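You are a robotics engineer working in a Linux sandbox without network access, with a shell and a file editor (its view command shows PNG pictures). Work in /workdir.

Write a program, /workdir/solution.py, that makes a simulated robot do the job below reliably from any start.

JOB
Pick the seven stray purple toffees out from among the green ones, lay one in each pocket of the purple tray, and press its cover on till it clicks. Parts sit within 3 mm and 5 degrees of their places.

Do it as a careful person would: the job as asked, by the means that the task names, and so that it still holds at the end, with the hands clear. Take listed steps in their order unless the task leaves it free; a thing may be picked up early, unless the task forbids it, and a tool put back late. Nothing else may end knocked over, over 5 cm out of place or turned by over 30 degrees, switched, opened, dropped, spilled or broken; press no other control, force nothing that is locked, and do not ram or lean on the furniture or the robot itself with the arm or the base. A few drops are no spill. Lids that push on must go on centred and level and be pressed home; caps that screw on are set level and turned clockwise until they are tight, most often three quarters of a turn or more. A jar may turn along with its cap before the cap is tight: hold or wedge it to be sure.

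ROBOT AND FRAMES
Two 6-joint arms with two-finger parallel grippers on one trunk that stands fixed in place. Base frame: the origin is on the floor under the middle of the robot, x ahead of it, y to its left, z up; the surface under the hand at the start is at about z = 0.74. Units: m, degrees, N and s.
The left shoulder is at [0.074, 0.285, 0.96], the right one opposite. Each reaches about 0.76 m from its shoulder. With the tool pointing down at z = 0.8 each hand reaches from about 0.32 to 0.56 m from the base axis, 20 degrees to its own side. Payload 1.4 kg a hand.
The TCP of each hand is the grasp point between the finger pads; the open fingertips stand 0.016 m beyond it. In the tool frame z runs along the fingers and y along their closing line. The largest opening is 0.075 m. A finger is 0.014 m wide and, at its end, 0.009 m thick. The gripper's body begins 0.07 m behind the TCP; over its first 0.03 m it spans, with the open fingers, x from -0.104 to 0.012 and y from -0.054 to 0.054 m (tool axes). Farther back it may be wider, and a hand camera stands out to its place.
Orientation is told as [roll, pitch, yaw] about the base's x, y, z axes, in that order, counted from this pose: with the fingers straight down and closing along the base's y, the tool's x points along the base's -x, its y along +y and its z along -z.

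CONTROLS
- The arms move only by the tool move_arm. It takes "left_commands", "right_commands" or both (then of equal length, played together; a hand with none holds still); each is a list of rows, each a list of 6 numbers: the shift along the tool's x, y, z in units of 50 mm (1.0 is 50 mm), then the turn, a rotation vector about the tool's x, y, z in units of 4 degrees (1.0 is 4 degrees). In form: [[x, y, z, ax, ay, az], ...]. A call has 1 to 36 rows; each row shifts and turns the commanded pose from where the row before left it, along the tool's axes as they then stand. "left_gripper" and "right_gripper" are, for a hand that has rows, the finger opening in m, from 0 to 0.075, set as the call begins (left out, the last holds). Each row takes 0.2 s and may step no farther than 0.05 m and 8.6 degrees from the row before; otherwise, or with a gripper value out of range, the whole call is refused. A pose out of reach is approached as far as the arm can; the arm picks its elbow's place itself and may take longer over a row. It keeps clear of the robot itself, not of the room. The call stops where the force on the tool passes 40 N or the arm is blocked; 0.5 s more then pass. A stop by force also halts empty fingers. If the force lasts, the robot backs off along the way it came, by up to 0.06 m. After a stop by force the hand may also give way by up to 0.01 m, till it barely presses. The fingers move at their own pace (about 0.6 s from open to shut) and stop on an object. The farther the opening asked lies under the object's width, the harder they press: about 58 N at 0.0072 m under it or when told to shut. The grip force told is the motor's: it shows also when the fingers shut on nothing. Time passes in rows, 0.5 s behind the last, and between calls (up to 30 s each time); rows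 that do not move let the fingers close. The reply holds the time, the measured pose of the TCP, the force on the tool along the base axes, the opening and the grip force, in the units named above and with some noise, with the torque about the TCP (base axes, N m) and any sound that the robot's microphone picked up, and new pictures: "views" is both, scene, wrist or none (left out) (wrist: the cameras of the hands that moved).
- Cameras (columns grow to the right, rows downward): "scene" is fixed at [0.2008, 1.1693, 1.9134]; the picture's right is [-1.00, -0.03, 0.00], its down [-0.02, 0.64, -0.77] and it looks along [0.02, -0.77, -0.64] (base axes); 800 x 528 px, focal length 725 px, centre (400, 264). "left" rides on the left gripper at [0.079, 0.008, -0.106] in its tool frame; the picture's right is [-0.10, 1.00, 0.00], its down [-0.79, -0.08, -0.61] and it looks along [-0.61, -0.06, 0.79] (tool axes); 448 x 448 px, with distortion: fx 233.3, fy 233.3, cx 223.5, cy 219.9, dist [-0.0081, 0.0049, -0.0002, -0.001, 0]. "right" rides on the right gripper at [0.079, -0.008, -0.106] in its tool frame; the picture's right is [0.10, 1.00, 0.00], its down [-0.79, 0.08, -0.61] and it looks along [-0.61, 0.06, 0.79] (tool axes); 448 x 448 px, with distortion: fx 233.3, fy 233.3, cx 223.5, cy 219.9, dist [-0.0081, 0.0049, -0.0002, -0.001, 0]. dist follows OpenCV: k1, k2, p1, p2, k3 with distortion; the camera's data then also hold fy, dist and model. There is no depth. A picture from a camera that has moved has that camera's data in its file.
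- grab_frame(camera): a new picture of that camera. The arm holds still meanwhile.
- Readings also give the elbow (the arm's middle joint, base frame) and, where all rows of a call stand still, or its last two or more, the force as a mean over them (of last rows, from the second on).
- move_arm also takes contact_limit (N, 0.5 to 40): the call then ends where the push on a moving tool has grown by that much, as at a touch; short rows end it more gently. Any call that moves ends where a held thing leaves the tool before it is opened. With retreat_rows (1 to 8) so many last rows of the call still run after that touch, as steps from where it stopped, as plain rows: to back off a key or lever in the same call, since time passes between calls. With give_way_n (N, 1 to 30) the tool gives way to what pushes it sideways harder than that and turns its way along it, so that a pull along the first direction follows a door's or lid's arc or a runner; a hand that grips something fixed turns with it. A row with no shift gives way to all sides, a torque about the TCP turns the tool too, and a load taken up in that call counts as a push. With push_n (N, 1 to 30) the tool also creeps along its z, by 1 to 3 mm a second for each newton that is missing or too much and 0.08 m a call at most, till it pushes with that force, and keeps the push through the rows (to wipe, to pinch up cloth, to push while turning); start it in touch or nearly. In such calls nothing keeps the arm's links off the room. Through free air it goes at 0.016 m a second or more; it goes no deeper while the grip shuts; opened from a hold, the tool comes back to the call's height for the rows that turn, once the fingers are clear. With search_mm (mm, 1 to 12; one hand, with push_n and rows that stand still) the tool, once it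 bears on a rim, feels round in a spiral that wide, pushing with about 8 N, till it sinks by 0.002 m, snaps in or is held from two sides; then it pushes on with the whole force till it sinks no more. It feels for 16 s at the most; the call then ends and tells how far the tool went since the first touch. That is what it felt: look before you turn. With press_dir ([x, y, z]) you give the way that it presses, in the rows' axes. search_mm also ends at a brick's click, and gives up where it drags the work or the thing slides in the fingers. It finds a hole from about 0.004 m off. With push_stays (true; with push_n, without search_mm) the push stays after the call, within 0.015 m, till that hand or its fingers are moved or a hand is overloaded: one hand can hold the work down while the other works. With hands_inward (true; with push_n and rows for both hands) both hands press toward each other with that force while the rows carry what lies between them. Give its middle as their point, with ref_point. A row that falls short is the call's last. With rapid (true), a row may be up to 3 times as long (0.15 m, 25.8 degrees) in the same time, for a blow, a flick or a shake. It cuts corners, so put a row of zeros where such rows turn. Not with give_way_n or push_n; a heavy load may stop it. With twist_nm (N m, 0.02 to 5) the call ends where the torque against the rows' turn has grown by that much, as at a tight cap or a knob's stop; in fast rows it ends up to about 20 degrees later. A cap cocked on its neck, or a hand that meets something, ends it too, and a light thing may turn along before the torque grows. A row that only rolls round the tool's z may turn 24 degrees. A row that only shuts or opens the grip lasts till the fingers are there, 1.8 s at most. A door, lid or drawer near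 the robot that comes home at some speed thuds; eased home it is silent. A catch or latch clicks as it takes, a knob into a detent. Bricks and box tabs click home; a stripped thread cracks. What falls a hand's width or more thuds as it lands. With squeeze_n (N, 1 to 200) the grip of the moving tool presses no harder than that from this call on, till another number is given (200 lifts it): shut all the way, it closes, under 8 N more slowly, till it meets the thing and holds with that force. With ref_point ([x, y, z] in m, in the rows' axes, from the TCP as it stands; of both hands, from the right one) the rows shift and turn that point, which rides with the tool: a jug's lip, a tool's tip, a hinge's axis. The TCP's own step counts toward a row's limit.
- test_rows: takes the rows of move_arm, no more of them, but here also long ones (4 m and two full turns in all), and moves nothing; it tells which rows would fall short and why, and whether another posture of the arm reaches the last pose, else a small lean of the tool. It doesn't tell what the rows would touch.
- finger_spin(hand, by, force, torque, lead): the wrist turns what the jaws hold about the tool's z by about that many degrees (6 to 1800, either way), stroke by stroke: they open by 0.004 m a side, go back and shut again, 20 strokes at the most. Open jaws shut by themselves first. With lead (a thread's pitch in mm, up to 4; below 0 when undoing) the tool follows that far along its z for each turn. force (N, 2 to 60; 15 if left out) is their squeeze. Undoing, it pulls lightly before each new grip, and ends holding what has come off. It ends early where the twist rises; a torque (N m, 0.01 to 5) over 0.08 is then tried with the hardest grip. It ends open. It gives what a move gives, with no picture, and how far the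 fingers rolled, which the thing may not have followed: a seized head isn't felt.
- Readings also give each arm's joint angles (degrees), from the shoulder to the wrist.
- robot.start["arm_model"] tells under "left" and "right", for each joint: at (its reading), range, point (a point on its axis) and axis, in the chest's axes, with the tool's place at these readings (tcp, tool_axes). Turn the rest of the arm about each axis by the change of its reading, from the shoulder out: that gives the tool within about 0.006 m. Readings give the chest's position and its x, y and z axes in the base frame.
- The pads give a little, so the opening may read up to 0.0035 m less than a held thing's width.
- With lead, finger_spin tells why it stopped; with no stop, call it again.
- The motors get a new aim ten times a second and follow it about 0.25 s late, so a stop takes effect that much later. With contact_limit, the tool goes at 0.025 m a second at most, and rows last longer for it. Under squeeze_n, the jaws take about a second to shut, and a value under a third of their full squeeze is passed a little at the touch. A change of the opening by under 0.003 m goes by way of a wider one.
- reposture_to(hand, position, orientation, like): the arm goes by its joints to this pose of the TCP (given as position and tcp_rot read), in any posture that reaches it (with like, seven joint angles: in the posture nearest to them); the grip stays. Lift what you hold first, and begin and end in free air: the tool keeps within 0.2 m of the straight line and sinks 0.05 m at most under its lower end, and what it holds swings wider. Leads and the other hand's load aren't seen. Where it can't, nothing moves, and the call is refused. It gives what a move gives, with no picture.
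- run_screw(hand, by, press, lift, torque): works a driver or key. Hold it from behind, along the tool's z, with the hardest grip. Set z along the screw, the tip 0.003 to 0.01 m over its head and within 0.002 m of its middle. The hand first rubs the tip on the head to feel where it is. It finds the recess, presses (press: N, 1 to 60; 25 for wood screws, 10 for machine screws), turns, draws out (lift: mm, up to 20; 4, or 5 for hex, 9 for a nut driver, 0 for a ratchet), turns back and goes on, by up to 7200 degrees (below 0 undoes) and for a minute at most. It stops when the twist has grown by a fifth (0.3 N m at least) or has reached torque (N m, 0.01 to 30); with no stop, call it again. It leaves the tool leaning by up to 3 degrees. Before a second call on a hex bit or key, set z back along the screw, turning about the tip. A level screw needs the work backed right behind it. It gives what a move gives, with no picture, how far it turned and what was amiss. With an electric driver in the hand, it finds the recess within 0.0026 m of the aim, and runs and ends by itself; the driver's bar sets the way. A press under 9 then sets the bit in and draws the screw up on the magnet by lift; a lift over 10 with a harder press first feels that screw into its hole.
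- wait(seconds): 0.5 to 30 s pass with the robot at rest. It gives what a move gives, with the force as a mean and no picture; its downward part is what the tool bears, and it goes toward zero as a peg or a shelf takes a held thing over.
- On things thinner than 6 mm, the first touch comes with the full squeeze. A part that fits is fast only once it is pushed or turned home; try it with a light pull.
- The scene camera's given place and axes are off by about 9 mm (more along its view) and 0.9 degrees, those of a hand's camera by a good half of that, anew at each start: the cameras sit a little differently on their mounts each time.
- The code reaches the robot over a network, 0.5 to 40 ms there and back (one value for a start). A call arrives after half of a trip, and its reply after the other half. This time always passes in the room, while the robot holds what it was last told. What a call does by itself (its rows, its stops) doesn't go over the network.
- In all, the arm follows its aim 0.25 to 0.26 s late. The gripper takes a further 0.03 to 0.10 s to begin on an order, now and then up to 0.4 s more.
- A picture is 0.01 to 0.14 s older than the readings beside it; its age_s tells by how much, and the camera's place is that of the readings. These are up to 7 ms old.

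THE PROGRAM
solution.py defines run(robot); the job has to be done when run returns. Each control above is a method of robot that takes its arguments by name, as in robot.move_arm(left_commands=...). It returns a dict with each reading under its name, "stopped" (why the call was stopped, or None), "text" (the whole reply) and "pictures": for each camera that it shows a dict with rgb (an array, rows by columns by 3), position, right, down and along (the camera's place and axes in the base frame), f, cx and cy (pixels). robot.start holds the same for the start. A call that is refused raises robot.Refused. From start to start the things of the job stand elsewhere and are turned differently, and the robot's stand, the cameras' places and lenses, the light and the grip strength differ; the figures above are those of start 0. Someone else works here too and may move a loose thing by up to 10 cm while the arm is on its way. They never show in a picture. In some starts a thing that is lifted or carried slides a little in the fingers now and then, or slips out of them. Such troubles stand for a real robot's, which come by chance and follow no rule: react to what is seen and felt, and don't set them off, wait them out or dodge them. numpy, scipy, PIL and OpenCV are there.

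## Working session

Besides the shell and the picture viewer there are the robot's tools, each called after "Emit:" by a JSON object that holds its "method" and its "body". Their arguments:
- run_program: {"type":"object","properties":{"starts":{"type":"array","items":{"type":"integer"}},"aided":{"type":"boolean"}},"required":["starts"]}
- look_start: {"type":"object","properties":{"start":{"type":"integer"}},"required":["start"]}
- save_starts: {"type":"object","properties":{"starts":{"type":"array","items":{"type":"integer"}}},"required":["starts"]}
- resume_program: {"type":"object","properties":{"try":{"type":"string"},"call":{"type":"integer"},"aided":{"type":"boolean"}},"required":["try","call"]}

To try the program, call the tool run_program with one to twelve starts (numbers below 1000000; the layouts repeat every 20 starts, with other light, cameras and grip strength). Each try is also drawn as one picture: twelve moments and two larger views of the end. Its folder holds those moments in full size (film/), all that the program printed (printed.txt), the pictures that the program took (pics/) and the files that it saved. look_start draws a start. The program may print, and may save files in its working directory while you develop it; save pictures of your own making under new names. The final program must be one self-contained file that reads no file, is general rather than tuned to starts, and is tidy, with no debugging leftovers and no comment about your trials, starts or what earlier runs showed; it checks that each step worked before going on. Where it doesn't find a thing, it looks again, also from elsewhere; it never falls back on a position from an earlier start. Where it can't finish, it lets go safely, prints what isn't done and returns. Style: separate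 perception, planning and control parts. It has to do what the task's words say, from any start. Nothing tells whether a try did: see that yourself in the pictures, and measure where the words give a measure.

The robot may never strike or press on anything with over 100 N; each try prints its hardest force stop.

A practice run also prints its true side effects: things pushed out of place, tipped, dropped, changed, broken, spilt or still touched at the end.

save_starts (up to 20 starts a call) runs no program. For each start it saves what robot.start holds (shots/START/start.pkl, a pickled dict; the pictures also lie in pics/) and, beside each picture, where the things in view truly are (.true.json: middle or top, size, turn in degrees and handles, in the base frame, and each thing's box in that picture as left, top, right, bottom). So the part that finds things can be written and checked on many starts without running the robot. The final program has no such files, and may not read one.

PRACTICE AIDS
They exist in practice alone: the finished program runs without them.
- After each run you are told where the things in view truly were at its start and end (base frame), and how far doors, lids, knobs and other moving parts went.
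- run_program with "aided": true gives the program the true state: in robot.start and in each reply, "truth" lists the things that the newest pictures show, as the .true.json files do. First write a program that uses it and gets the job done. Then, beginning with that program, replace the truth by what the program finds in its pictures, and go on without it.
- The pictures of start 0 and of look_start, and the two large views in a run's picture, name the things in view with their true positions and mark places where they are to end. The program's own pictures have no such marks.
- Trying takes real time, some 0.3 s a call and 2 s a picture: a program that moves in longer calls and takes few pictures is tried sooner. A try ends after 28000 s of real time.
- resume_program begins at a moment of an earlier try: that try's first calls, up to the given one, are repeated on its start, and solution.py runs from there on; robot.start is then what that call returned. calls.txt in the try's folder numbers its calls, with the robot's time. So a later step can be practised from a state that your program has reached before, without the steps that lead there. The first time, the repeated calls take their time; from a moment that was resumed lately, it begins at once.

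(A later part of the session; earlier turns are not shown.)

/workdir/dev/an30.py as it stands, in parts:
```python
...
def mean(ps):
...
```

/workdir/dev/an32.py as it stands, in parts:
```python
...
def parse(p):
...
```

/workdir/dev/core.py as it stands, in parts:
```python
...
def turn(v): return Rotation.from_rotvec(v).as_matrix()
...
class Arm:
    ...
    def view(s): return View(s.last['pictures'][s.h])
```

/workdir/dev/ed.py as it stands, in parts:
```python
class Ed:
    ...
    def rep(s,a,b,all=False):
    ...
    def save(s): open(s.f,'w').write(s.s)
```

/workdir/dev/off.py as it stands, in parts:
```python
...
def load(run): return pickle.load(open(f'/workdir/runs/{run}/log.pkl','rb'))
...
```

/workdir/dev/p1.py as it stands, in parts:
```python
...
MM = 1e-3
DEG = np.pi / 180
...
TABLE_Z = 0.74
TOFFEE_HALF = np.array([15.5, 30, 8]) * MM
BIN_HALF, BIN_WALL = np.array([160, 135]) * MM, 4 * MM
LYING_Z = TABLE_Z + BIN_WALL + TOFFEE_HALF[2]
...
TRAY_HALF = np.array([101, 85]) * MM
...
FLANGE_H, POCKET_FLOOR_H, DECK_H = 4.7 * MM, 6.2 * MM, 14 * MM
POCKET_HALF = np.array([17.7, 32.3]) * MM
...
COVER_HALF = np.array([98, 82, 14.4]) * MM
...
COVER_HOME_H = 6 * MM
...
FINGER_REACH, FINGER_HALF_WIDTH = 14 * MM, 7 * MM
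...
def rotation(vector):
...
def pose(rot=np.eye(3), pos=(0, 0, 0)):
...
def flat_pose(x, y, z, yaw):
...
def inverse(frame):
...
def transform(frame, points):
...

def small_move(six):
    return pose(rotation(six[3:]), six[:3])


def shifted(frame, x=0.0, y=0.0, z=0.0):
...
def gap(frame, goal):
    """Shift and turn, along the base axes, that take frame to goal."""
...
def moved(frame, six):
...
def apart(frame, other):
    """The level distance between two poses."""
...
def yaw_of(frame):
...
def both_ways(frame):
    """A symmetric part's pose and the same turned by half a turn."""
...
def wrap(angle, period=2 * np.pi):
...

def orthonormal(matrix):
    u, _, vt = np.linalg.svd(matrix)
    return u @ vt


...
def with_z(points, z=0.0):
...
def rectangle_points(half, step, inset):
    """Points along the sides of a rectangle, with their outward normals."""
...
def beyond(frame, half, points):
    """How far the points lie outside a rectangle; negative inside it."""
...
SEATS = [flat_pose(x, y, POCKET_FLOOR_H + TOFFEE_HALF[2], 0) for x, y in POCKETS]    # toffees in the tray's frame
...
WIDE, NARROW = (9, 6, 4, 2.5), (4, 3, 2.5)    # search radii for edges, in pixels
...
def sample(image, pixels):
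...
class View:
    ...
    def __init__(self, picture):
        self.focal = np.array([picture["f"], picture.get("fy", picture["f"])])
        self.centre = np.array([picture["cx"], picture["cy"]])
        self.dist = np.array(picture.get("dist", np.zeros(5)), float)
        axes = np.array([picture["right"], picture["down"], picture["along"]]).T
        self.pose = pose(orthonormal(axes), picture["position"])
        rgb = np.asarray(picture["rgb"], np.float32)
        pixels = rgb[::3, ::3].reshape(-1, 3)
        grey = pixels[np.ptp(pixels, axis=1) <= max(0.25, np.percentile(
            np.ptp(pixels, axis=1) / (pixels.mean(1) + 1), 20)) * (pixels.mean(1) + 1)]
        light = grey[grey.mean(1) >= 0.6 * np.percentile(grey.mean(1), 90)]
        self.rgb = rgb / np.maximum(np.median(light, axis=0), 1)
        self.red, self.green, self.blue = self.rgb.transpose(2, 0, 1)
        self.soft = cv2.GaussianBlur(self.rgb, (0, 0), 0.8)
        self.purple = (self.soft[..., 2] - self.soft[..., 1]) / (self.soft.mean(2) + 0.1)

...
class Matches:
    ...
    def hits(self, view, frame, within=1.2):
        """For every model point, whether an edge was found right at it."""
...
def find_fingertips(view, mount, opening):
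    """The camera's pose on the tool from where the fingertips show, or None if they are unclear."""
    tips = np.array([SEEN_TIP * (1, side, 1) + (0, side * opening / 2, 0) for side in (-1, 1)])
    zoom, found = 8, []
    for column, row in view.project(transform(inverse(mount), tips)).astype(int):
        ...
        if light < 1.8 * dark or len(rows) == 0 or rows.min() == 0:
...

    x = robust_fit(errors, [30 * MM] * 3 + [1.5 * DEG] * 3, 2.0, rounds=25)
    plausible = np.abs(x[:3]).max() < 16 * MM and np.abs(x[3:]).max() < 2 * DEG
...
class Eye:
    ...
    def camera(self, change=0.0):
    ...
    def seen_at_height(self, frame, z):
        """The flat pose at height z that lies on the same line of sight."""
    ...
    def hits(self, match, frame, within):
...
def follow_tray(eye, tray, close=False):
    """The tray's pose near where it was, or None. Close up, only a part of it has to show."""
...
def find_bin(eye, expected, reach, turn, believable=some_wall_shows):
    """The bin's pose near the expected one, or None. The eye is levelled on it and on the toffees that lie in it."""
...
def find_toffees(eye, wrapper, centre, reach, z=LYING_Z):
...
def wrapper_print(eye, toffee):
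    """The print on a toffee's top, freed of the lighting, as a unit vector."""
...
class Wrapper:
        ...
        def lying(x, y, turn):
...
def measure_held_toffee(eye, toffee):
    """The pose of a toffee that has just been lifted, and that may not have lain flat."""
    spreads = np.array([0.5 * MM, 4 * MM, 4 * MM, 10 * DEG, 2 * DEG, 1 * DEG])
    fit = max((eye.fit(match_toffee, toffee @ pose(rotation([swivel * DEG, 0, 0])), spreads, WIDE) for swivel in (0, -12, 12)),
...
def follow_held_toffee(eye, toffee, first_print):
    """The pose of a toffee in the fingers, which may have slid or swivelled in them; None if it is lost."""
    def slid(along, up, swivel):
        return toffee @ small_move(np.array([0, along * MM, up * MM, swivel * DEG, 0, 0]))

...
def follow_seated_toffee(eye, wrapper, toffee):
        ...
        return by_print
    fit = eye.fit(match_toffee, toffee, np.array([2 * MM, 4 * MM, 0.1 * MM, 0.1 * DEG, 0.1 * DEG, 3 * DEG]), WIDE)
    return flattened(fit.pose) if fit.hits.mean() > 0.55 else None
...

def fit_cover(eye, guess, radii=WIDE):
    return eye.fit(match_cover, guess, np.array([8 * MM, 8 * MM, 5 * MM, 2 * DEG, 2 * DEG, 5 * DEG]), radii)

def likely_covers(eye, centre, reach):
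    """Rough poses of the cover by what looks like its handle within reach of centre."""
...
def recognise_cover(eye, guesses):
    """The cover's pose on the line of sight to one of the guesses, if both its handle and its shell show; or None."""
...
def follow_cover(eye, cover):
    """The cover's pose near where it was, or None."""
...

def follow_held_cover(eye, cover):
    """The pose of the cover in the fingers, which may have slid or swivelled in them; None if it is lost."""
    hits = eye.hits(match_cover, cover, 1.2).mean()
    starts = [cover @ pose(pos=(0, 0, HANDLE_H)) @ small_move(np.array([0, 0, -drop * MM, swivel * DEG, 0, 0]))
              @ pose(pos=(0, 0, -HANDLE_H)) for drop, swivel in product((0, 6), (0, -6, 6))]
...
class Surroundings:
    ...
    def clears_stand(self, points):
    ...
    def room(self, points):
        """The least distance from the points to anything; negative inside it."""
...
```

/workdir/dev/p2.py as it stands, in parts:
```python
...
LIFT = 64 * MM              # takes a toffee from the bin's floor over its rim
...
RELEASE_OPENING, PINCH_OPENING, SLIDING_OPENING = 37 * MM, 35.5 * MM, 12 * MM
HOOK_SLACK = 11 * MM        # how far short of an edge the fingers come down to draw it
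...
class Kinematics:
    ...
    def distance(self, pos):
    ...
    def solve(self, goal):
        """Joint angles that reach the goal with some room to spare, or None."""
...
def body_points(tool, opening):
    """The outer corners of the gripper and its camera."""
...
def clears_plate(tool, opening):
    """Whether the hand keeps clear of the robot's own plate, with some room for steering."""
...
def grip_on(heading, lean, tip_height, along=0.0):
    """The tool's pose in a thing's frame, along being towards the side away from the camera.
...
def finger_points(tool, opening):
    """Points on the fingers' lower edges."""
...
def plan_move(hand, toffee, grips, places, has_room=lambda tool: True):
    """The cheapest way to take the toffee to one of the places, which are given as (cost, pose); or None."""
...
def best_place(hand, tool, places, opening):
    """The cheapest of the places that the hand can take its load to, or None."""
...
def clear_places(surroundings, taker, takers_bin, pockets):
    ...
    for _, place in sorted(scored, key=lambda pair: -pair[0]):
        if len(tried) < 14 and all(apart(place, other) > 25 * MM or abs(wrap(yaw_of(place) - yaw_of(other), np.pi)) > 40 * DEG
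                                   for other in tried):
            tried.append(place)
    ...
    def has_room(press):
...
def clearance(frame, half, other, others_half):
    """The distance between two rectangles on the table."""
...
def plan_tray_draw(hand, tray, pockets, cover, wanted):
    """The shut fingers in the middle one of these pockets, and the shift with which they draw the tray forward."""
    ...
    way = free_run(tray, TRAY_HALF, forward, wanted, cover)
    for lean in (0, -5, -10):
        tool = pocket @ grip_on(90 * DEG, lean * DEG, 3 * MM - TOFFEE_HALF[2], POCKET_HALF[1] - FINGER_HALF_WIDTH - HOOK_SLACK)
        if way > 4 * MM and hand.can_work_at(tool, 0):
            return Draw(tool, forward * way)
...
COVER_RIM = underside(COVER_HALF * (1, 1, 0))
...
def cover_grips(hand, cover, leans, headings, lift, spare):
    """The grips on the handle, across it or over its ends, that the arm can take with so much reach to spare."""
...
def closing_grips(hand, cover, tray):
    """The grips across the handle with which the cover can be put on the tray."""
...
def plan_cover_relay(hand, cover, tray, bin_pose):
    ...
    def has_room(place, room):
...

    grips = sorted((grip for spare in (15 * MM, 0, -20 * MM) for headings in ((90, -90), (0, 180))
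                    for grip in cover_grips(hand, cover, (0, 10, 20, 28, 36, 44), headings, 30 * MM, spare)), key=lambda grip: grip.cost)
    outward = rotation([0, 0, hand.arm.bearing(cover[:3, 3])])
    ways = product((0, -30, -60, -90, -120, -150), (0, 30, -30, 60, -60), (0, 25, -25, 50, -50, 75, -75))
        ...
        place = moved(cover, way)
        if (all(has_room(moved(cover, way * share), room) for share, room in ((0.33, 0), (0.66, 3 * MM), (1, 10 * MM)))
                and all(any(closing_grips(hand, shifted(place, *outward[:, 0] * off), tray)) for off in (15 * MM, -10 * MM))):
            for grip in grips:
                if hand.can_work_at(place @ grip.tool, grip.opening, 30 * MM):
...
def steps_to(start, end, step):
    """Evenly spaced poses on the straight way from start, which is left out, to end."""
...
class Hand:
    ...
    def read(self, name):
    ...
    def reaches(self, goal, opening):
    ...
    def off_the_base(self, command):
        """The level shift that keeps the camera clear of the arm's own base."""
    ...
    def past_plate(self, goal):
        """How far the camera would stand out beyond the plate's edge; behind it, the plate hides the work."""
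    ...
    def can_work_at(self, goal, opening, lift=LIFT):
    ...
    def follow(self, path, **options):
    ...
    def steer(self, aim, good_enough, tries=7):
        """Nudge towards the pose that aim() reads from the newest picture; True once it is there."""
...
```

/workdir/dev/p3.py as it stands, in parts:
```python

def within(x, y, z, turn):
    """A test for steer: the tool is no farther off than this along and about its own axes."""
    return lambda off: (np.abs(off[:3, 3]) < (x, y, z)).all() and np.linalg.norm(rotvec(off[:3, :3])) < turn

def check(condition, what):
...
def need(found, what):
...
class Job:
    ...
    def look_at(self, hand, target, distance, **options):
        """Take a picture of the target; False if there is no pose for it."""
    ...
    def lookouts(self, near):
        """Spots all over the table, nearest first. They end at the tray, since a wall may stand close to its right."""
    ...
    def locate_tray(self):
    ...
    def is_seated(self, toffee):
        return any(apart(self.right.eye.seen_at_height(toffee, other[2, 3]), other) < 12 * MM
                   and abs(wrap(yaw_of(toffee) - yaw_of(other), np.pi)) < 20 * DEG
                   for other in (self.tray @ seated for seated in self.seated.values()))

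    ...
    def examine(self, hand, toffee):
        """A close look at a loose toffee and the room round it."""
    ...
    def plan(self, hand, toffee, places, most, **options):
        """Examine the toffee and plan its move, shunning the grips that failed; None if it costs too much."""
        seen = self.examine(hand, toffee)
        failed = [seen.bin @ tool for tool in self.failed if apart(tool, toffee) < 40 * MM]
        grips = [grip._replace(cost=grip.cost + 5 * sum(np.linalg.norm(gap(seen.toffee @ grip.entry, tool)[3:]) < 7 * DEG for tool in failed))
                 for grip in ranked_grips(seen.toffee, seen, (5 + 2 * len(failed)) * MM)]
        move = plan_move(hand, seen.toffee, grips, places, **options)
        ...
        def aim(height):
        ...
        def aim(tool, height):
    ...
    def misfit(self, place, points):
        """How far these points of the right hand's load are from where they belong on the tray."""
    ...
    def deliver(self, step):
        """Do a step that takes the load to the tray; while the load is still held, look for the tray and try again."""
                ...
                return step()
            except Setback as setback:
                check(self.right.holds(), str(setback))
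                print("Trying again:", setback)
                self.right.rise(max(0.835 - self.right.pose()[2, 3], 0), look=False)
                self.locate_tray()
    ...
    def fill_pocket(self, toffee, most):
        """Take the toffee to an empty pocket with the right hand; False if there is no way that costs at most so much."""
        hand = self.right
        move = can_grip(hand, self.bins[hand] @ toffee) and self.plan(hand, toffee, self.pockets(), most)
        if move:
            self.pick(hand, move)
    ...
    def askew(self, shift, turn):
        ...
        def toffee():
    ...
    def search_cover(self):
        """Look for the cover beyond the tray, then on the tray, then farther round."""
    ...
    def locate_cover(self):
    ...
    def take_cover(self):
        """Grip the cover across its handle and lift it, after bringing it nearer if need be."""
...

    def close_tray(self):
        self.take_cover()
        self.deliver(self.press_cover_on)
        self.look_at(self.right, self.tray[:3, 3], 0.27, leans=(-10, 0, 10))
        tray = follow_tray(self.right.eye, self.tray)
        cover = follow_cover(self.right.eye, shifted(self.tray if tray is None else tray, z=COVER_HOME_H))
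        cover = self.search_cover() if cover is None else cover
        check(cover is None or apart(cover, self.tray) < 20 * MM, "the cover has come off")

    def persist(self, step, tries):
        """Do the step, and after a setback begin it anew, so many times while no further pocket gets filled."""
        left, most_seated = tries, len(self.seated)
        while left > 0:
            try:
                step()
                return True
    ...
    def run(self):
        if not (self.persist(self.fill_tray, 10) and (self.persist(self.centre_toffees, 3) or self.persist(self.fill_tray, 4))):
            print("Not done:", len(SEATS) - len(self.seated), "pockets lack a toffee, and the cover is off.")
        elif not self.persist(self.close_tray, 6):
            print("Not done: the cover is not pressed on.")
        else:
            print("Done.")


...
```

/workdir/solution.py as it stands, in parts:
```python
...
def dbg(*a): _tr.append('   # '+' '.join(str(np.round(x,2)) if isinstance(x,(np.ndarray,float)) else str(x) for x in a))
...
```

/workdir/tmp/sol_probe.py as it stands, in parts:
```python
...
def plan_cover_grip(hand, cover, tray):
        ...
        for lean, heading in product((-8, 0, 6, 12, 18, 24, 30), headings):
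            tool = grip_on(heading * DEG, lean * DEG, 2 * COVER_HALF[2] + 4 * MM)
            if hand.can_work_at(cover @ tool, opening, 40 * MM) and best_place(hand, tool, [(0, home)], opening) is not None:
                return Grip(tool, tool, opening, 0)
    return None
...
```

```bash
cd /workdir/dev; cat ed.py; cat > e_fin1.py <<'EOF'
from ed import Ed
e=Ed('p1.py')
e.rep('''def follow_held_cover(eye, cover):''','''def cover_sits_on(eye, tray):
    """Whether the cover's shell shows round the tray, and its handle over the tray's middle."""
    home = shifted(tray, z=COVER_HOME_H)
    handle_shows = any(coincide(handle, home, 12 * MM, 9 * DEG) for handle in likely_covers(eye, home[:3, 3], 0))
    return handle_shows and fit_cover(eye, home).hits.mean() > 0.45


def follow_held_cover(eye, cover):''')
e.rep('''def orthonormal(matrix):''','''def coincide(frame, other, shift, turn):
    """Whether two poses of a symmetric part differ by less than this level shift and this turn."""
    return apart(frame, other) < shift and abs(wrap(yaw_of(frame) - yaw_of(other), np.pi)) < turn


def orthonormal(matrix):''')
e.save()
e=Ed('p2.py')
e.rep('''        if len(tried) < 14 and all(apart(place, other) > 25 * MM or abs(wrap(yaw_of(place) - yaw_of(other), np.pi)) > 40 * DEG
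                                   for other in tried):''','''        if len(tried) < 14 and not any(coincide(place, other, 25.5 * MM, 40 * DEG) for other in tried):''')
e.save()
e=Ed('p3.py')
e.rep('''        return any(apart(self.right.eye.seen_at_height(toffee, other[2, 3]), other) < 12 * MM
                   and abs(wrap(yaw_of(toffee) - yaw_of(other), np.pi)) < 20 * DEG
''','''        return any(coincide(self.right.eye.seen_at_height(toffee, other[2, 3]), other, 12 * MM, 20 * DEG)
''')
e.rep('''    def close_tray(self):
        self.take_cover()
        self.deliver(self.press_cover_on)
        self.look_at(self.right, self.tray[:3, 3], 0.27, leans=(-10, 0, 10))
        tray = follow_tray(self.right.eye, self.tray)
        cover = follow_cover(self.right.eye, shifted(self.tray if tray is None else tray, z=COVER_HOME_H))
        cover = self.search_cover() if cover is None else cover
        check(cover is None or apart(cover, self.tray) < 20 * MM, "the cover has come off")
''','''    def sees_cover_on(self):
        """Look at the tray, from elsewhere too if the cover doesn't show on it at once."""
        self.look_at(self.right, self.tray[:3, 3], 0.27, leans=(-10, 0, 10))
        tray = follow_tray(self.right.eye, self.tray)
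        if cover_sits_on(self.right.eye, self.tray if tray is None else tray):
            return True
        with suppress(Setback):
            self.locate_tray()
        return cover_sits_on(self.right.eye, self.tray)

    def close_tray(self):
        self.take_cover()
        self.deliver(self.press_cover_on)
        if not self.sees_cover_on():
            cover = self.search_cover()
            check(cover is None or apart(cover, self.tray) < 20 * MM, "the cover has come off")
            print("The cover has clicked, but no picture shows clearly that it still sits on the tray.")

    # The whole job
''')
e.save()
EOF
python3 e_fin1.py
cat > final.sh <<'EOF'
#!/bin/bash
cd /workdir; cat dev/p1.py dev/p2.py dev/p3.py | grep -vE '^\s*dbg(_map)?\(' > solution.py; python3 -m py_compile solution.py
EOF
chmod +x final.sh; ./final.sh; cd ..; wc solution.py; awk 'length>120{print FILENAME":"FNR": "length}' solution.py | wc -l; python3 -m pyflakes solution.py; python3 -m pycodestyle --version; python3 -m black --version; for f in p1 p2 p3; do grep -vE '^\s*dbg(_map)?\(' dev/$f.py | awk -v f=$f 'length>120{print f": "$0}'; done
```

```text
class Ed:
    def __init__(s,f): s.f='/workdir/dev/'+f; s.s=open(s.f).read()
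    def rep(s,a,b,all=False):
        assert a in s.s,a
        s.s=s.s.replace(a,b) if all else s.s.replace(a,b,1)
    def between(s,a,b,new):
        i=s.s.index(a);j=s.s.index(b,i) if b else len(s.s)
        s.s=s.s[:i]+new+s.s[j:]
    def before(s,a,new): s.rep(a,new+a)
    def save(s): open(s.f,'w').write(s.s)
  2033  12467 100834 solution.py
49
p1:         return np.clip((tint - around * np.minimum(self.soft[..., 1] / 0.7, 1) - 0.004) / 0.035, 0, 1) * (self.soft[..., 1] > 0.3)
p1:     return points, pixels, normals, (rise > 0.03) & (sample(view.green, inside) > 0.45) & (sample(view.purple, inside) < 0.15)
p1:         tray = max((shifted(tray, x, y) for x, y in product(span, span)), key=lambda guess: eye.hits(match_tray, guess, 3).sum())
p1:             if hits.mean() > 0.55 and toffee[2, 3] < LYING_Z + 2.5 * step and beyond(guess, BIN_HALF, toffee[:3, 3]) < 0:
p1:     return eye.fit(match_toffee, flattened(guess), np.array([10 * MM, 10 * MM, 6 * MM, 0.7 * DEG, 0.7 * DEG, 8 * DEG]), WIDE)
p1:             return max(wrapper_print(eye, way) @ self.sum for way in both_ways(lying(*offset))) / np.linalg.norm(self.sum)
p1:     fit = max((eye.fit(match_toffee, toffee @ pose(rotation([swivel * DEG, 0, 0])), spreads, WIDE) for swivel in (0, -12, 12)),
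p1:     fit = eye.fit(match_toffee, slid(*best), np.array([0.3 * MM, 2 * MM, 2 * MM, 5 * DEG, 0.3 * DEG, 0.3 * DEG]), NARROW)
p1:         start = eye.fit(match_handle, start, np.array([10 * MM, 10 * MM, 2 * MM, 0.3 * DEG, 0.3 * DEG, 6 * DEG]), WIDE).pose
p1:     return recognise_cover(eye, [cover] + [pose(cover[:3, :3], likely[:3, 3]) for likely in likely_covers(eye, cover[:3, 3], 15 * MM)[:1]])
p1:             at_its_height = camera + (with_z(places, LYING_Z) - camera) * (toffee[2, 3] - camera[2]) / (LYING_Z - camera[2])
p2:     """One grip on a toffee with all the ways to come down to it: narrower, or tilted sideways about the lower fingertip."""
p2:     """The places (cost, pose), turned either way, best first. It costs more to have the camera near the plate or facing it."""
p2:                 if grip.cost + cost < least and has_room(way @ grip.tool) and hand.can_work_at(way @ grip.tool, RELEASE_OPENING):
p2: TOFFEE_FOOT = with_z(np.vstack([rectangle_points(TOFFEE_HALF[:2], 6 * MM, 1 * MM)[0], [(0, 0), (0, 0.015), (0, -0.015)]]))
p2: LAYING_ROOM = np.vstack([TOFFEE_FOOT, with_z(rectangle_points(np.array([30, 14]) * MM, 7 * MM, 0)[0])])    # with the fingers
p2:             scored.append((min(room, 12 * MM) - 0.03 * taker.arm.distance(transform(takers_bin, spot)), shifted(place, *spot)))
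p2:             moves = [plan_move(taker, shifted(takers_bin @ place, x, y), grips, pockets) for x, y in ((-0.008, 0), (0.008, 0.008))]
p2:     return [press for press in presses if hand.reaches(press, SLIDING_OPENING) and hand.reaches(shifted(press, z=LIFT), SLIDING_OPENING)]
p2:         ends = (press for press in presses if has_room(shifted(press, x, y)) and hand.reaches(shifted(press, x, y), SLIDING_OPENING))
p2:     return min(beyond(other, others_half, transform(frame, border)).min(), beyond(frame, half, transform(other, others_border)).min())
p2:         tool = pocket @ grip_on(90 * DEG, lean * DEG, 3 * MM - TOFFEE_HALF[2], POCKET_HALF[1] - FINGER_HALF_WIDTH - HOOK_SLACK)
p2:         if way > 4 * MM and hand.can_work_at(tool, 0, 40 * MM) and hand.reaches(shifted(tool, *forward * (way + 2 * HOOK_SLACK)), 0):
p2:         tool, opening = grip_on(heading * DEG, lean * DEG, 2 * COVER_HALF[2] + 4 * MM), (36 if heading % 180 else 72) * MM
p2:         return (clearance(place, COVER_HALF[:2], tray, TRAY_HALF) > room and clearance(place, COVER_HALF[:2], bin_pose, BIN_HALF) > room
p2:                     for grip in cover_grips(hand, cover, (0, 10, 20, 28, 36, 44), headings, 30 * MM, spare)), key=lambda grip: grip.cost)
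p2:                 and all(any(closing_grips(hand, shifted(place, *outward[:, 0] * off), tray)) for off in (15 * MM, -10 * MM))):
p2:         return clears_plate(command, opening) and not self.off_the_base(command).any() and self.arm.solve(command) is not None
p2:         return self.past_plate(goal) > -3 * MM and self.reaches(goal, opening) and self.reaches(shifted(goal, z=lift), opening)
p2:         path = [shifted(frame, *1.3 * self.off_the_base(frame), max(lowest - frame[2, 3], 0)) for frame in path] + [command]
p2:         self.follow([frame for start, end in zip([self.command] + path, path) for frame in steps_to(start, end, 0.045)], **options)
p3:             thing = follow_held_cover(hand.eye, guess) if load.first_print is None else follow_held_toffee(hand.eye, guess, load.first_print)
p3:         for x, y in self.TRAY_LOOKOUTS if self.tray is None else [self.tray[:2, 3]] + self.lookouts(self.tray[:2, 3])[:3]:
p3:         """Look into every pocket, from elsewhere too if one is unclear. Returns the toffees that lie loose on the tray."""
p3:         return [toffee for toffee in find_toffees(self.right.eye, self.wrapper, self.tray[:3, 3], 0.13, TABLE_Z + DECK_H + 4 * MM)
p3:                 found = find_bin(self.right.eye, flat_pose(x, y + 0.04, TABLE_Z, -90 * DEG), 0.15, 40 * DEG, three_walls_show)
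p3:         grips = [grip._replace(cost=grip.cost + 5 * sum(np.linalg.norm(gap(seen.toffee @ grip.entry, tool)[3:]) < 7 * DEG for tool in failed))
p3:         check(hand.steer(lambda: aim(0), within(4 * MM, 4 * MM, 1.5 * MM, 3 * DEG)), "the fingers don't get into a pocket")
p3:             draw = room < 57 * MM and wanted > 6 * MM and plan_tray_draw(self.right, before, pockets, self.locate_cover(), wanted)
p3:         toffees = [self.bins[self.right] @ toffee for toffee in self.loose if beyond(np.eye(4), BIN_HALF, toffee[:3, 3]) < 0]
p3:         return transform(inverse(self.tray @ place) @ self.right.pose() @ inverse(self.right.load.tool), points) - points
p3:         """Take the toffee to an empty pocket with the right hand; False if there is no way that costs at most so much."""
p3:             return seen.room(finger_points(tool, RELEASE_OPENING)) > -1 * MM and seen.clears_stand(body_points(tool, RELEASE_OPENING))
p3:         move = places and self.plan(hand, toffee, [(cost, seen.bin @ place) for cost, place in places], 2 * most, has_room=has_room)
p3:         """Take the toffee one step towards a pocket. One that is hard to grip waits until the easy ones have made room."""
p3:         for x, y in ((0.52, tray_y), (tray_x, tray_y), (0.4, tray_y), (0.52, tray_y + 0.17), (0.6, tray_y), (0.35, tray_y + 0.25)):
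p3:         home = need(best_place(hand, hand.load.tool, [(0, shifted(self.tray, z=COVER_HOME_H))], 30 * MM), "the tray is out of reach")
p3:             check(pushes < 2 or self.misfit(place, COVER_RIM)[:, 2].max() < 7 * MM, "the cover has caught on the tray's edge")
p3:         if not (self.persist(self.fill_tray, 10) and (self.persist(self.centre_toffees, 3) or self.persist(self.fill_tray, 4))):
python3.13: No module named pyflakes
python3.13: No module named pycodestyle
python3.13: No module named black
```

```bash
cd /workdir/dev; cat > e_fin2.py <<'EOF'
from ed import Ed
e=Ed('p1.py')
e.rep('''        return np.clip((tint - around * np.minimum(self.soft[..., 1] / 0.7, 1) - 0.004) / 0.035, 0, 1) * (self.soft[..., 1] > 0.3)
''','''        bluer = tint - around * np.minimum(self.soft[..., 1] / 0.7, 1)
        return np.clip((bluer - 0.004) / 0.035, 0, 1) * (self.soft[..., 1] > 0.3)
''')
e.rep('''    return points, pixels, normals, (rise > 0.03) & (sample(view.green, inside) > 0.45) & (sample(view.purple, inside) < 0.15)
''','''    good = (rise > 0.03) & (sample(view.green, inside) > 0.45) & (sample(view.purple, inside) < 0.15)
    return points, pixels, normals, good
''')
e.rep('''        tray = max((shifted(tray, x, y) for x, y in product(span, span)), key=lambda guess: eye.hits(match_tray, guess, 3).sum())
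''','''        guesses = [shifted(tray, x, y) for x, y in product(span, span)]
        tray = max(guesses, key=lambda guess: eye.hits(match_tray, guess, 3).sum())
''')
e.rep('''            if hits.mean() > 0.55 and toffee[2, 3] < LYING_Z + 2.5 * step and beyond(guess, BIN_HALF, toffee[:3, 3]) < 0:
''','''            on_floor = toffee[2, 3] < LYING_Z + 2.5 * step and beyond(guess, BIN_HALF, toffee[:3, 3]) < 0
            if hits.mean() > 0.55 and on_floor:
''')
e.rep('''def small_move(six):''','''def mm_deg(*six):
    """A shift in millimetres and a turn in degrees as one vector."""
    return np.array(six) * np.repeat([MM, DEG], 3)


def small_move(six):''')
e.rep('np.array([10 * MM, 10 * MM, 6 * MM, 0.7 * DEG, 0.7 * DEG, 8 * DEG])','mm_deg(10, 10, 6, 0.7, 0.7, 8)')
e.rep('np.array([0.5 * MM, 4 * MM, 4 * MM, 10 * DEG, 2 * DEG, 1 * DEG])','mm_deg(0.5, 4, 4, 10, 2, 1)')
e.rep('np.array([0.3 * MM, 2 * MM, 2 * MM, 5 * DEG, 0.3 * DEG, 0.3 * DEG])','mm_deg(0.3, 2, 2, 5, 0.3, 0.3)')
e.rep('np.array([2 * MM, 4 * MM, 0.1 * MM, 0.1 * DEG, 0.1 * DEG, 3 * DEG])','mm_deg(2, 4, 0.1, 0.1, 0.1, 3)')
e.rep('np.array([8 * MM, 8 * MM, 5 * MM, 2 * DEG, 2 * DEG, 5 * DEG]), radii)','mm_deg(8, 8, 5, 2, 2, 5), WIDE)')
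e.rep('def fit_cover(eye, guess, radii=WIDE):','def fit_cover(eye, guess):')
e.rep('np.array([10 * MM, 10 * MM, 2 * MM, 0.3 * DEG, 0.3 * DEG, 6 * DEG])','mm_deg(10, 10, 2, 0.3, 0.3, 6)')
e.rep('np.array([0, along * MM, up * MM, swivel * DEG, 0, 0])','mm_deg(0, along, up, swivel, 0, 0)')
e.rep('np.array([0, 0, -drop * MM, swivel * DEG, 0, 0])','mm_deg(0, 0, -drop, swivel, 0, 0)')
e.rep('[30 * MM] * 3 + [1.5 * DEG] * 3','mm_deg(30, 30, 30, 1.5, 1.5, 1.5)')
e.rep('''            return max(wrapper_print(eye, way) @ self.sum for way in both_ways(lying(*offset))) / np.linalg.norm(self.sum)
''','''            prints = [wrapper_print(eye, way) for way in both_ways(lying(*offset))]
            return max(seen @ self.sum for seen in prints) / np.linalg.norm(self.sum)
''')
e.rep('''    spreads = mm_deg(0.5, 4, 4, 10, 2, 1)
    fit = max((eye.fit(match_toffee, toffee @ pose(rotation([swivel * DEG, 0, 0])), spreads, WIDE) for swivel in (0, -12, 12)),
              key=lambda fit: fit.hits.sum())
''','''    starts = [toffee @ pose(rotation([swivel * DEG, 0, 0])) for swivel in (0, -12, 12)]
    fit = max((eye.fit(match_toffee, start, mm_deg(0.5, 4, 4, 10, 2, 1), WIDE) for start in starts),
              key=lambda fit: fit.hits.sum())
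''')
e.rep('''    return recognise_cover(eye, [cover] + [pose(cover[:3, :3], likely[:3, 3]) for likely in likely_covers(eye, cover[:3, 3], 15 * MM)[:1]])
''','''    nearby = [pose(cover[:3, :3], likely[:3, 3]) for likely in likely_covers(eye, cover[:3, 3], 15 * MM)]
    return recognise_cover(eye, [cover] + nearby[:1])
''')
e.rep('''            at_its_height = camera + (with_z(places, LYING_Z) - camera) * (toffee[2, 3] - camera[2]) / (LYING_Z - camera[2])
''','''            share = (toffee[2, 3] - camera[2]) / (LYING_Z - camera[2])
            at_its_height = camera + (with_z(places, LYING_Z) - camera) * share
''')
e.rep('''self.red, self.green, self.blue = self.rgb.transpose(2, 0, 1)''','''self.red, self.green, self.blue = self.rgb.transpose(2, 0, 1)''')
e.save()

e=Ed('p2.py')
e.rep('''    """One grip on a toffee with all the ways to come down to it: narrower, or tilted sideways about the lower fingertip."""''',
      '''    """One grip on a toffee with all the ways to come down to it: narrower, or tilted about the lower fingertip."""''')
e.rep('''    """The places (cost, pose), turned either way, best first. It costs more to have the camera near the plate or facing it."""''',
      '''    """The places (cost, pose), turned either way, best first. A camera near the plate or facing it costs more."""''')
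e.rep('''                if grip.cost + cost < least and has_room(way @ grip.tool) and hand.can_work_at(way @ grip.tool, RELEASE_OPENING):
''','''                goal = way @ grip.tool
                if grip.cost + cost < least and has_room(goal) and hand.can_work_at(goal, RELEASE_OPENING):
''')
e.rep('''TOFFEE_FOOT = with_z(np.vstack([rectangle_points(TOFFEE_HALF[:2], 6 * MM, 1 * MM)[0], [(0, 0), (0, 0.015), (0, -0.015)]]))


LAYING_ROOM = np.vstack([TOFFEE_FOOT, with_z(rectangle_points(np.array([30, 14]) * MM, 7 * MM, 0)[0])])    # with the fingers
''','''# Points on what a toffee covers, and on what it covers together with the fingers.
TOFFEE_FOOT = with_z(np.vstack([rectangle_points(TOFFEE_HALF[:2], 6 * MM, 1 * MM)[0], (0, 0), (0, 0.015), (0, -0.015)]))
LAYING_ROOM = np.vstack([TOFFEE_FOOT, with_z(rectangle_points(np.array([30, 14]) * MM, 7 * MM, 0)[0])])
''')
e.rep('''            scored.append((min(room, 12 * MM) - 0.03 * taker.arm.distance(transform(takers_bin, spot)), shifted(place, *spot)))
''','''            distance = taker.arm.distance(transform(takers_bin, spot))
            scored.append((min(room, 12 * MM) - 0.03 * distance, shifted(place, *spot)))
''')
e.rep('''            moves = [plan_move(taker, shifted(takers_bin @ place, x, y), grips, pockets) for x, y in ((-0.008, 0), (0.008, 0.008))]
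''','''            moves = [plan_move(taker, shifted(takers_bin @ place, x, y), grips, pockets)
                     for x, y in ((-0.008, 0), (0.008, 0.008))]
''')
e.rep('''    return [press for press in presses if hand.reaches(press, SLIDING_OPENING) and hand.reaches(shifted(press, z=LIFT), SLIDING_OPENING)]
''','''    return [press for press in presses
            if hand.reaches(press, SLIDING_OPENING) and hand.reaches(shifted(press, z=LIFT), SLIDING_OPENING)]
''')
e.rep('''        ends = (press for press in presses if has_room(shifted(press, x, y)) and hand.reaches(shifted(press, x, y), SLIDING_OPENING))
''','''        ends = (press for press in presses
                if has_room(shifted(press, x, y)) and hand.reaches(shifted(press, x, y), SLIDING_OPENING))
''')
e.rep('''    return min(beyond(other, others_half, transform(frame, border)).min(), beyond(frame, half, transform(other, others_border)).min())
''','''    return min(beyond(other, others_half, transform(frame, border)).min(),
               beyond(frame, half, transform(other, others_border)).min())
''')
e.rep('''    for lean in (0, -5, -10):
        tool = pocket @ grip_on(90 * DEG, lean * DEG, 3 * MM - TOFFEE_HALF[2], POCKET_HALF[1] - FINGER_HALF_WIDTH - HOOK_SLACK)
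''','''    along = POCKET_HALF[1] - FINGER_HALF_WIDTH - HOOK_SLACK
    for lean in (0, -5, -10):
        tool = pocket @ grip_on(90 * DEG, lean * DEG, 3 * MM - TOFFEE_HALF[2], along)
''')
e.rep('''        if way > 4 * MM and hand.can_work_at(tool, 0, 40 * MM) and hand.reaches(shifted(tool, *forward * (way + 2 * HOOK_SLACK)), 0):
''','''        farthest = shifted(tool, *forward * (way + 2 * HOOK_SLACK))
        if way > 4 * MM and hand.can_work_at(tool, 0, 40 * MM) and hand.reaches(farthest, 0):
''')
e.rep('''        tool, opening = grip_on(heading * DEG, lean * DEG, 2 * COVER_HALF[2] + 4 * MM), (36 if heading % 180 else 72) * MM
''','''        tool = grip_on(heading * DEG, lean * DEG, 2 * COVER_HALF[2] + 4 * MM)
        opening = (36 if heading % 180 else 72) * MM
''')
e.rep('''        return (clearance(place, COVER_HALF[:2], tray, TRAY_HALF) > room and clearance(place, COVER_HALF[:2], bin_pose, BIN_HALF) > room
''','''        return (clearance(place, COVER_HALF[:2], tray, TRAY_HALF) > room
                and clearance(place, COVER_HALF[:2], bin_pose, BIN_HALF) > room
''')
e.rep('''    grips = sorted((grip for spare in (15 * MM, 0, -20 * MM) for headings in ((90, -90), (0, 180))
                    for grip in cover_grips(hand, cover, (0, 10, 20, 28, 36, 44), headings, 30 * MM, spare)), key=lambda grip: grip.cost)
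''','''    def can_close_from(place):
        return all(any(closing_grips(hand, shifted(place, *outward[:, 0] * off), tray)) for off in (15 * MM, -10 * MM))

    grips = sorted((grip for spare in (15 * MM, 0, -20 * MM) for headings in ((90, -90), (0, 180))
                    for grip in cover_grips(hand, cover, (0, 10, 20, 28, 36, 44), headings, 30 * MM, spare)),
                   key=lambda grip: grip.cost)
''')
e.rep('''        if (all(has_room(moved(cover, way * share), room) for share, room in ((0.33, 0), (0.66, 3 * MM), (1, 10 * MM)))
                and all(any(closing_grips(hand, shifted(place, *outward[:, 0] * off), tray)) for off in (15 * MM, -10 * MM))):
''','''        if (all(has_room(moved(cover, way * share), room) for share, room in ((0.33, 0), (0.66, 3 * MM), (1, 10 * MM)))
                and can_close_from(place)):
''')
e.rep('''        return clears_plate(command, opening) and not self.off_the_base(command).any() and self.arm.solve(command) is not None
''','''        return (clears_plate(command, opening) and not self.off_the_base(command).any()
                and self.arm.solve(command) is not None)
''')
e.rep('''        return self.past_plate(goal) > -3 * MM and self.reaches(goal, opening) and self.reaches(shifted(goal, z=lift), opening)
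''','''        return (self.past_plate(goal) > -3 * MM and self.reaches(goal, opening)
                and self.reaches(shifted(goal, z=lift), opening))
''')
e.rep('''        path = [shifted(frame, *1.3 * self.off_the_base(frame), max(lowest - frame[2, 3], 0)) for frame in path] + [command]
        self.follow([frame for start, end in zip([self.command] + path, path) for frame in steps_to(start, end, 0.045)], **options)
''','''        path = [shifted(frame, *1.3 * self.off_the_base(frame), max(lowest - frame[2, 3], 0)) for frame in path]
        legs = zip([self.command] + path, path + [command])
        self.follow([frame for start, end in legs for frame in steps_to(start, end, 0.045)], **options)
''')
e.save()

e=Ed('p3.py')
e.rep('''

def within(x, y, z, turn):''','''

# ------------------------------------------------------------------- the job

def within(x, y, z, turn):''')
e.rep('''            thing = follow_held_cover(hand.eye, guess) if load.first_print is None else follow_held_toffee(hand.eye, guess, load.first_print)
''','''            if load.first_print is None:
                thing = follow_held_cover(hand.eye, guess)
            else:
                thing = follow_held_toffee(hand.eye, guess, load.first_print)
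''')
e.rep('''        for x, y in self.TRAY_LOOKOUTS if self.tray is None else [self.tray[:2, 3]] + self.lookouts(self.tray[:2, 3])[:3]:
''','''        spots = self.TRAY_LOOKOUTS if self.tray is None else [self.tray[:2, 3]] + self.lookouts(self.tray[:2, 3])[:3]
        for x, y in spots:
''')
e.rep('''        """Look into every pocket, from elsewhere too if one is unclear. Returns the toffees that lie loose on the tray."""''',
      '''        """Look into every pocket, from elsewhere too if one is unclear. Returns the toffees loose on the tray."""''')
e.rep('''        return [toffee for toffee in find_toffees(self.right.eye, self.wrapper, self.tray[:3, 3], 0.13, TABLE_Z + DECK_H + 4 * MM)
                if not self.is_seated(toffee)]
''','''        found = find_toffees(self.right.eye, self.wrapper, self.tray[:3, 3], 0.13, TABLE_Z + DECK_H + 4 * MM)
        return [toffee for toffee in found if not self.is_seated(toffee)]
''')
e.rep('''                found = find_bin(self.right.eye, flat_pose(x, y + 0.04, TABLE_Z, -90 * DEG), 0.15, 40 * DEG, three_walls_show)
''','''                guess = flat_pose(x, y + 0.04, TABLE_Z, -90 * DEG)
                found = find_bin(self.right.eye, guess, 0.15, 40 * DEG, three_walls_show)
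''')
e.rep('''        seen = self.examine(hand, toffee)
        failed = [seen.bin @ tool for tool in self.failed if apart(tool, toffee) < 40 * MM]
        grips = [grip._replace(cost=grip.cost + 5 * sum(np.linalg.norm(gap(seen.toffee @ grip.entry, tool)[3:]) < 7 * DEG for tool in failed))
''','''        def failures(grip):
            return sum(np.linalg.norm(gap(seen.toffee @ grip.entry, tool)[3:]) < 7 * DEG for tool in failed)

        seen = self.examine(hand, toffee)
        failed = [seen.bin @ tool for tool in self.failed if apart(tool, toffee) < 40 * MM]
        grips = [grip._replace(cost=grip.cost + 5 * failures(grip))
''')
e.rep('''        check(hand.steer(lambda: aim(0), within(4 * MM, 4 * MM, 1.5 * MM, 3 * DEG)), "the fingers don't get into a pocket")
''','''        check(hand.steer(lambda: aim(0), within(4 * MM, 4 * MM, 1.5 * MM, 3 * DEG)),
              "the fingers don't get into a pocket")
''')
e.rep('''            draw = room < 57 * MM and wanted > 6 * MM and plan_tray_draw(self.right, before, pockets, self.locate_cover(), wanted)
''','''            needed = room < 57 * MM and wanted > 6 * MM
            draw = needed and plan_tray_draw(self.right, before, pockets, self.locate_cover(), wanted)
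''')
e.rep('''        toffees = [self.bins[self.right] @ toffee for toffee in self.loose if beyond(np.eye(4), BIN_HALF, toffee[:3, 3]) < 0]
''','''        toffees = [self.bins[self.right] @ toffee for toffee in self.loose
                   if beyond(np.eye(4), BIN_HALF, toffee[:3, 3]) < 0]
''')
e.rep('''        return transform(inverse(self.tray @ place) @ self.right.pose() @ inverse(self.right.load.tool), points) - points
''','''        load = self.right.pose() @ inverse(self.right.load.tool)
        return transform(inverse(self.tray @ place) @ load, points) - points
''')
e.rep('''        """Take the toffee to an empty pocket with the right hand; False if there is no way that costs at most so much."""''',
      '''        """Take the toffee to an empty pocket with the right hand; False if every way costs more than most."""''')
e.rep('''            return seen.room(finger_points(tool, RELEASE_OPENING)) > -1 * MM and seen.clears_stand(body_points(tool, RELEASE_OPENING))
''','''            return (seen.room(finger_points(tool, RELEASE_OPENING)) > -1 * MM
                    and seen.clears_stand(body_points(tool, RELEASE_OPENING)))
''')
e.rep('''        move = places and self.plan(hand, toffee, [(cost, seen.bin @ place) for cost, place in places], 2 * most, has_room=has_room)
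''','''        places = [(cost, seen.bin @ place) for cost, place in places]
        move = places and self.plan(hand, toffee, places, 2 * most, has_room=has_room)
''')
e.rep('''        """Take the toffee one step towards a pocket. One that is hard to grip waits until the easy ones have made room."""''',
      '''        """Take the toffee one step towards a pocket. One that is hard to grip waits until the easy ones are gone."""''')
e.rep('''        for x, y in ((0.52, tray_y), (tray_x, tray_y), (0.4, tray_y), (0.52, tray_y + 0.17), (0.6, tray_y), (0.35, tray_y + 0.25)):
''','''        for x, y in ((0.52, tray_y), (tray_x, tray_y), (0.4, tray_y), (0.52, tray_y + 0.17), (0.6, tray_y),
                     (0.35, tray_y + 0.25)):
''')
e.rep('''        hand = self.right
        home = need(best_place(hand, hand.load.tool, [(0, shifted(self.tray, z=COVER_HOME_H))], 30 * MM), "the tray is out of reach")
''','''        """Line the cover up over the tray, and push it down in small steps until it clicks."""
        hand, homes = self.right, [(0, shifted(self.tray, z=COVER_HOME_H))]
        home = need(best_place(hand, hand.load.tool, homes, 30 * MM), "the tray is out of reach")
''')
e.rep('''            check(pushes < 2 or self.misfit(place, COVER_RIM)[:, 2].max() < 7 * MM, "the cover has caught on the tray's edge")
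''','''            highest = self.misfit(place, COVER_RIM)[:, 2].max()
            check(pushes < 2 or highest < 7 * MM, "the cover has caught on the tray's edge")
''')
e.rep('''        if not (self.persist(self.fill_tray, 10) and (self.persist(self.centre_toffees, 3) or self.persist(self.fill_tray, 4))):
            print("Not done:", len(SEATS) - len(self.seated), "pockets lack a toffee, and the cover is off.")
        elif not self.persist(self.close_tray, 6):
            print("Not done: the cover is not pressed on.")
        else:
            print("Done.")
''','''        full = (self.persist(self.fill_tray, 10)
                and (self.persist(self.centre_toffees, 3) or self.persist(self.fill_tray, 4)))
        if not full:
            print("Not done:", len(SEATS) - len(self.seated), "pockets lack a toffee, and the cover is off.")
        elif not self.persist(self.close_tray, 6):
            print("Not done: the cover is not pressed on.")
        elif self.askew(3 * MM, 5 * DEG):
            print("Not done: the cover is on, but", len(self.askew(3 * MM, 5 * DEG)), "toffees may lie off centre.")
        else:
            print("Done.")
''')
e.rep('''        """Do the step, and after a setback begin it anew, so many times while no further pocket gets filled."""
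''','''        """Do the step, and after a setback begin it anew, so many times while no further pocket gets filled.

        A fit that breaks down on a poor picture counts as a setback too.
        """
''')
e.rep('''            except Setback as setback:
                print("Trying again:", setback)
                with suppress(Setback):
''','''            except (Setback, ValueError) as setback:
                print("Trying again:", setback)
                with suppress(Setback):
''')
e.save()
EOF
python3 e_fin2.py; ./final.sh; cd ..; awk 'length>120{print FILENAME":"FNR": "length}' solution.py
cat > dev/lint.py <<'EOF'
import ast,re,collections,builtins,symtable
src=open('/workdir/solution.py').read(); t=ast.parse(src)
loads=collections.Counter(n.id for n in ast.walk(t) if isinstance(n,ast.Name) and isinstance(n.ctx,ast.Load))
attrs=collections.Counter(n.attr for n in ast.walk(t) if isinstance(n,ast.Attribute) and isinstance(n.ctx,ast.Load))
top=set()
for n in t.body:
    if isinstance(n,(ast.FunctionDef,ast.ClassDef)): names=[n.name]
    elif isinstance(n,ast.Assign): names=[x.id for x in ast.walk(n) if isinstance(x,ast.Name) and isinstance(x.ctx,ast.Store)]
    elif isinstance(n,(ast.Import,ast.ImportFrom)): names=[a.asname or a.name for a in n.names]
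    else: names=[]
    top|=set(names)
    for k in names:
        if not loads[k]: print('unused global',k)
    if isinstance(n,ast.ClassDef):
        for m in n.body:
            if isinstance(m,ast.FunctionDef) and not m.name.startswith('__') and not attrs[m.name]: print('unused method',n.name,m.name)
for n in ast.walk(t):
    if isinstance(n,ast.Attribute) and isinstance(n.ctx,ast.Store) and not attrs[n.attr]: print('unused attr',n.attr)
    if isinstance(n,ast.FunctionDef):
        l={x.id for x in ast.walk(n) if isinstance(x,ast.Name) and isinstance(x.ctx,ast.Load)}
        s={x.id for x in ast.walk(n) if isinstance(x,ast.Name) and isinstance(x.ctx,ast.Store)}|{a.arg for a in n.args.args}
        for k in s-l-{'_','self'}: print('unused local',n.name,k)
def walk(tb):
    for s in tb.get_symbols():
        if s.is_global() and s.is_referenced() and s.get_name() not in top and not hasattr(builtins,s.get_name()): print('undefined',tb.get_name(),s.get_name())
    for c in tb.get_children(): walk(c)
walk(symtable.symtable(src,'s','exec'))
print(re.findall(r'.*(?:dbg|open\(|pickle|TODO).*',src))
EOF
python3 dev/lint.py
```

```text
unused global run
unused local whole_tray_shows view
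unused local some_wall_shows view
unused local three_walls_show view
[]
```

```bash
cd /workdir/dev; cat > replay.py <<'EOF'
import sys,pickle,importlib.util,numpy as np
spec=importlib.util.spec_from_file_location('fin','/workdir/solution.py'); m=importlib.util.module_from_spec(spec); sys.modules['fin']=m; spec.loader.exec_module(m)
class Stop(BaseException): pass
class R:
    class Refused(Exception): pass
    def __init__(s,L): s.L=L; s.start=L[0][2]; s.i=0; s.worst=0
    def move_arm(s,**k):
        s.i+=1
        if s.i>=len(s.L): raise Stop('log ended')
        o=s.L[s.i][1]
        if set(o)!=set(k): raise Stop(f'keys differ {s.L[s.i][3]}')
        for a in k:
            if a=='views': assert k[a]==o[a]; continue
            if np.shape(k[a])!=np.shape(o[a]): raise Stop(f'shape differs {s.L[s.i][3]}')
            d=np.abs(np.array(k[a])-np.array(o[a])).max(); s.worst=max(s.worst,d)
            if d>0.01: raise Stop(f'differs {d} {s.L[s.i][3]}')
        return s.L[s.i][2]
for run in sys.argv[1:]:
    L=pickle.load(open(f'/workdir/runs/{run}/log.pkl','rb')); r=R(L)
    try: m.run(r); why='returned'
    except Stop as e: why=str(e)
    print(run,r.i,'of',len(L)-1,why,'worst',r.worst,flush=True)
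EOF
(OMP_NUM_THREADS=1 timeout 560 python3 replay.py 028_start43 028_start41 028_start45 028_start54 > ../tmp/r1.txt 2>&1 &) ; OMP_NUM_THREADS=1 timeout 560 python3 replay.py 028_start40 028_start51 028_start48 028_start53 > ../tmp/r2.txt 2>&1; sleep 5; cat ../tmp/r1.txt ../tmp/r2.txt
```

```text
Done.
028_start43 516 of 529 returned worst 0
Trying again: the fingers met something
Trying again: the fingers met something
Trying again: the cover has caught on the tray's edge
Done.
028_start41 737 of 737 returned worst 0
Trying again: the fingers met something
Done.
028_start45 592 of 605 returned worst 0
Trying again: no empty pocket is within reach
Trying again: the load slipped out
Done.
028_start40 503 of 503 returned worst 0
Trying again: the fingers met something
Trying again: the fingers met something
Done.
028_start51 637 of 637 returned worst 0
Done.
028_start48 634 of 638 returned worst 0
Done.
028_start53 507 of 512 returned worst 0
```

```bash
cd /workdir; cat tmp/r1.txt | tail -2; cp solution.py dev/final_v1.py
```

```text
Done.
028_start45 592 of 605 returned worst 0
```

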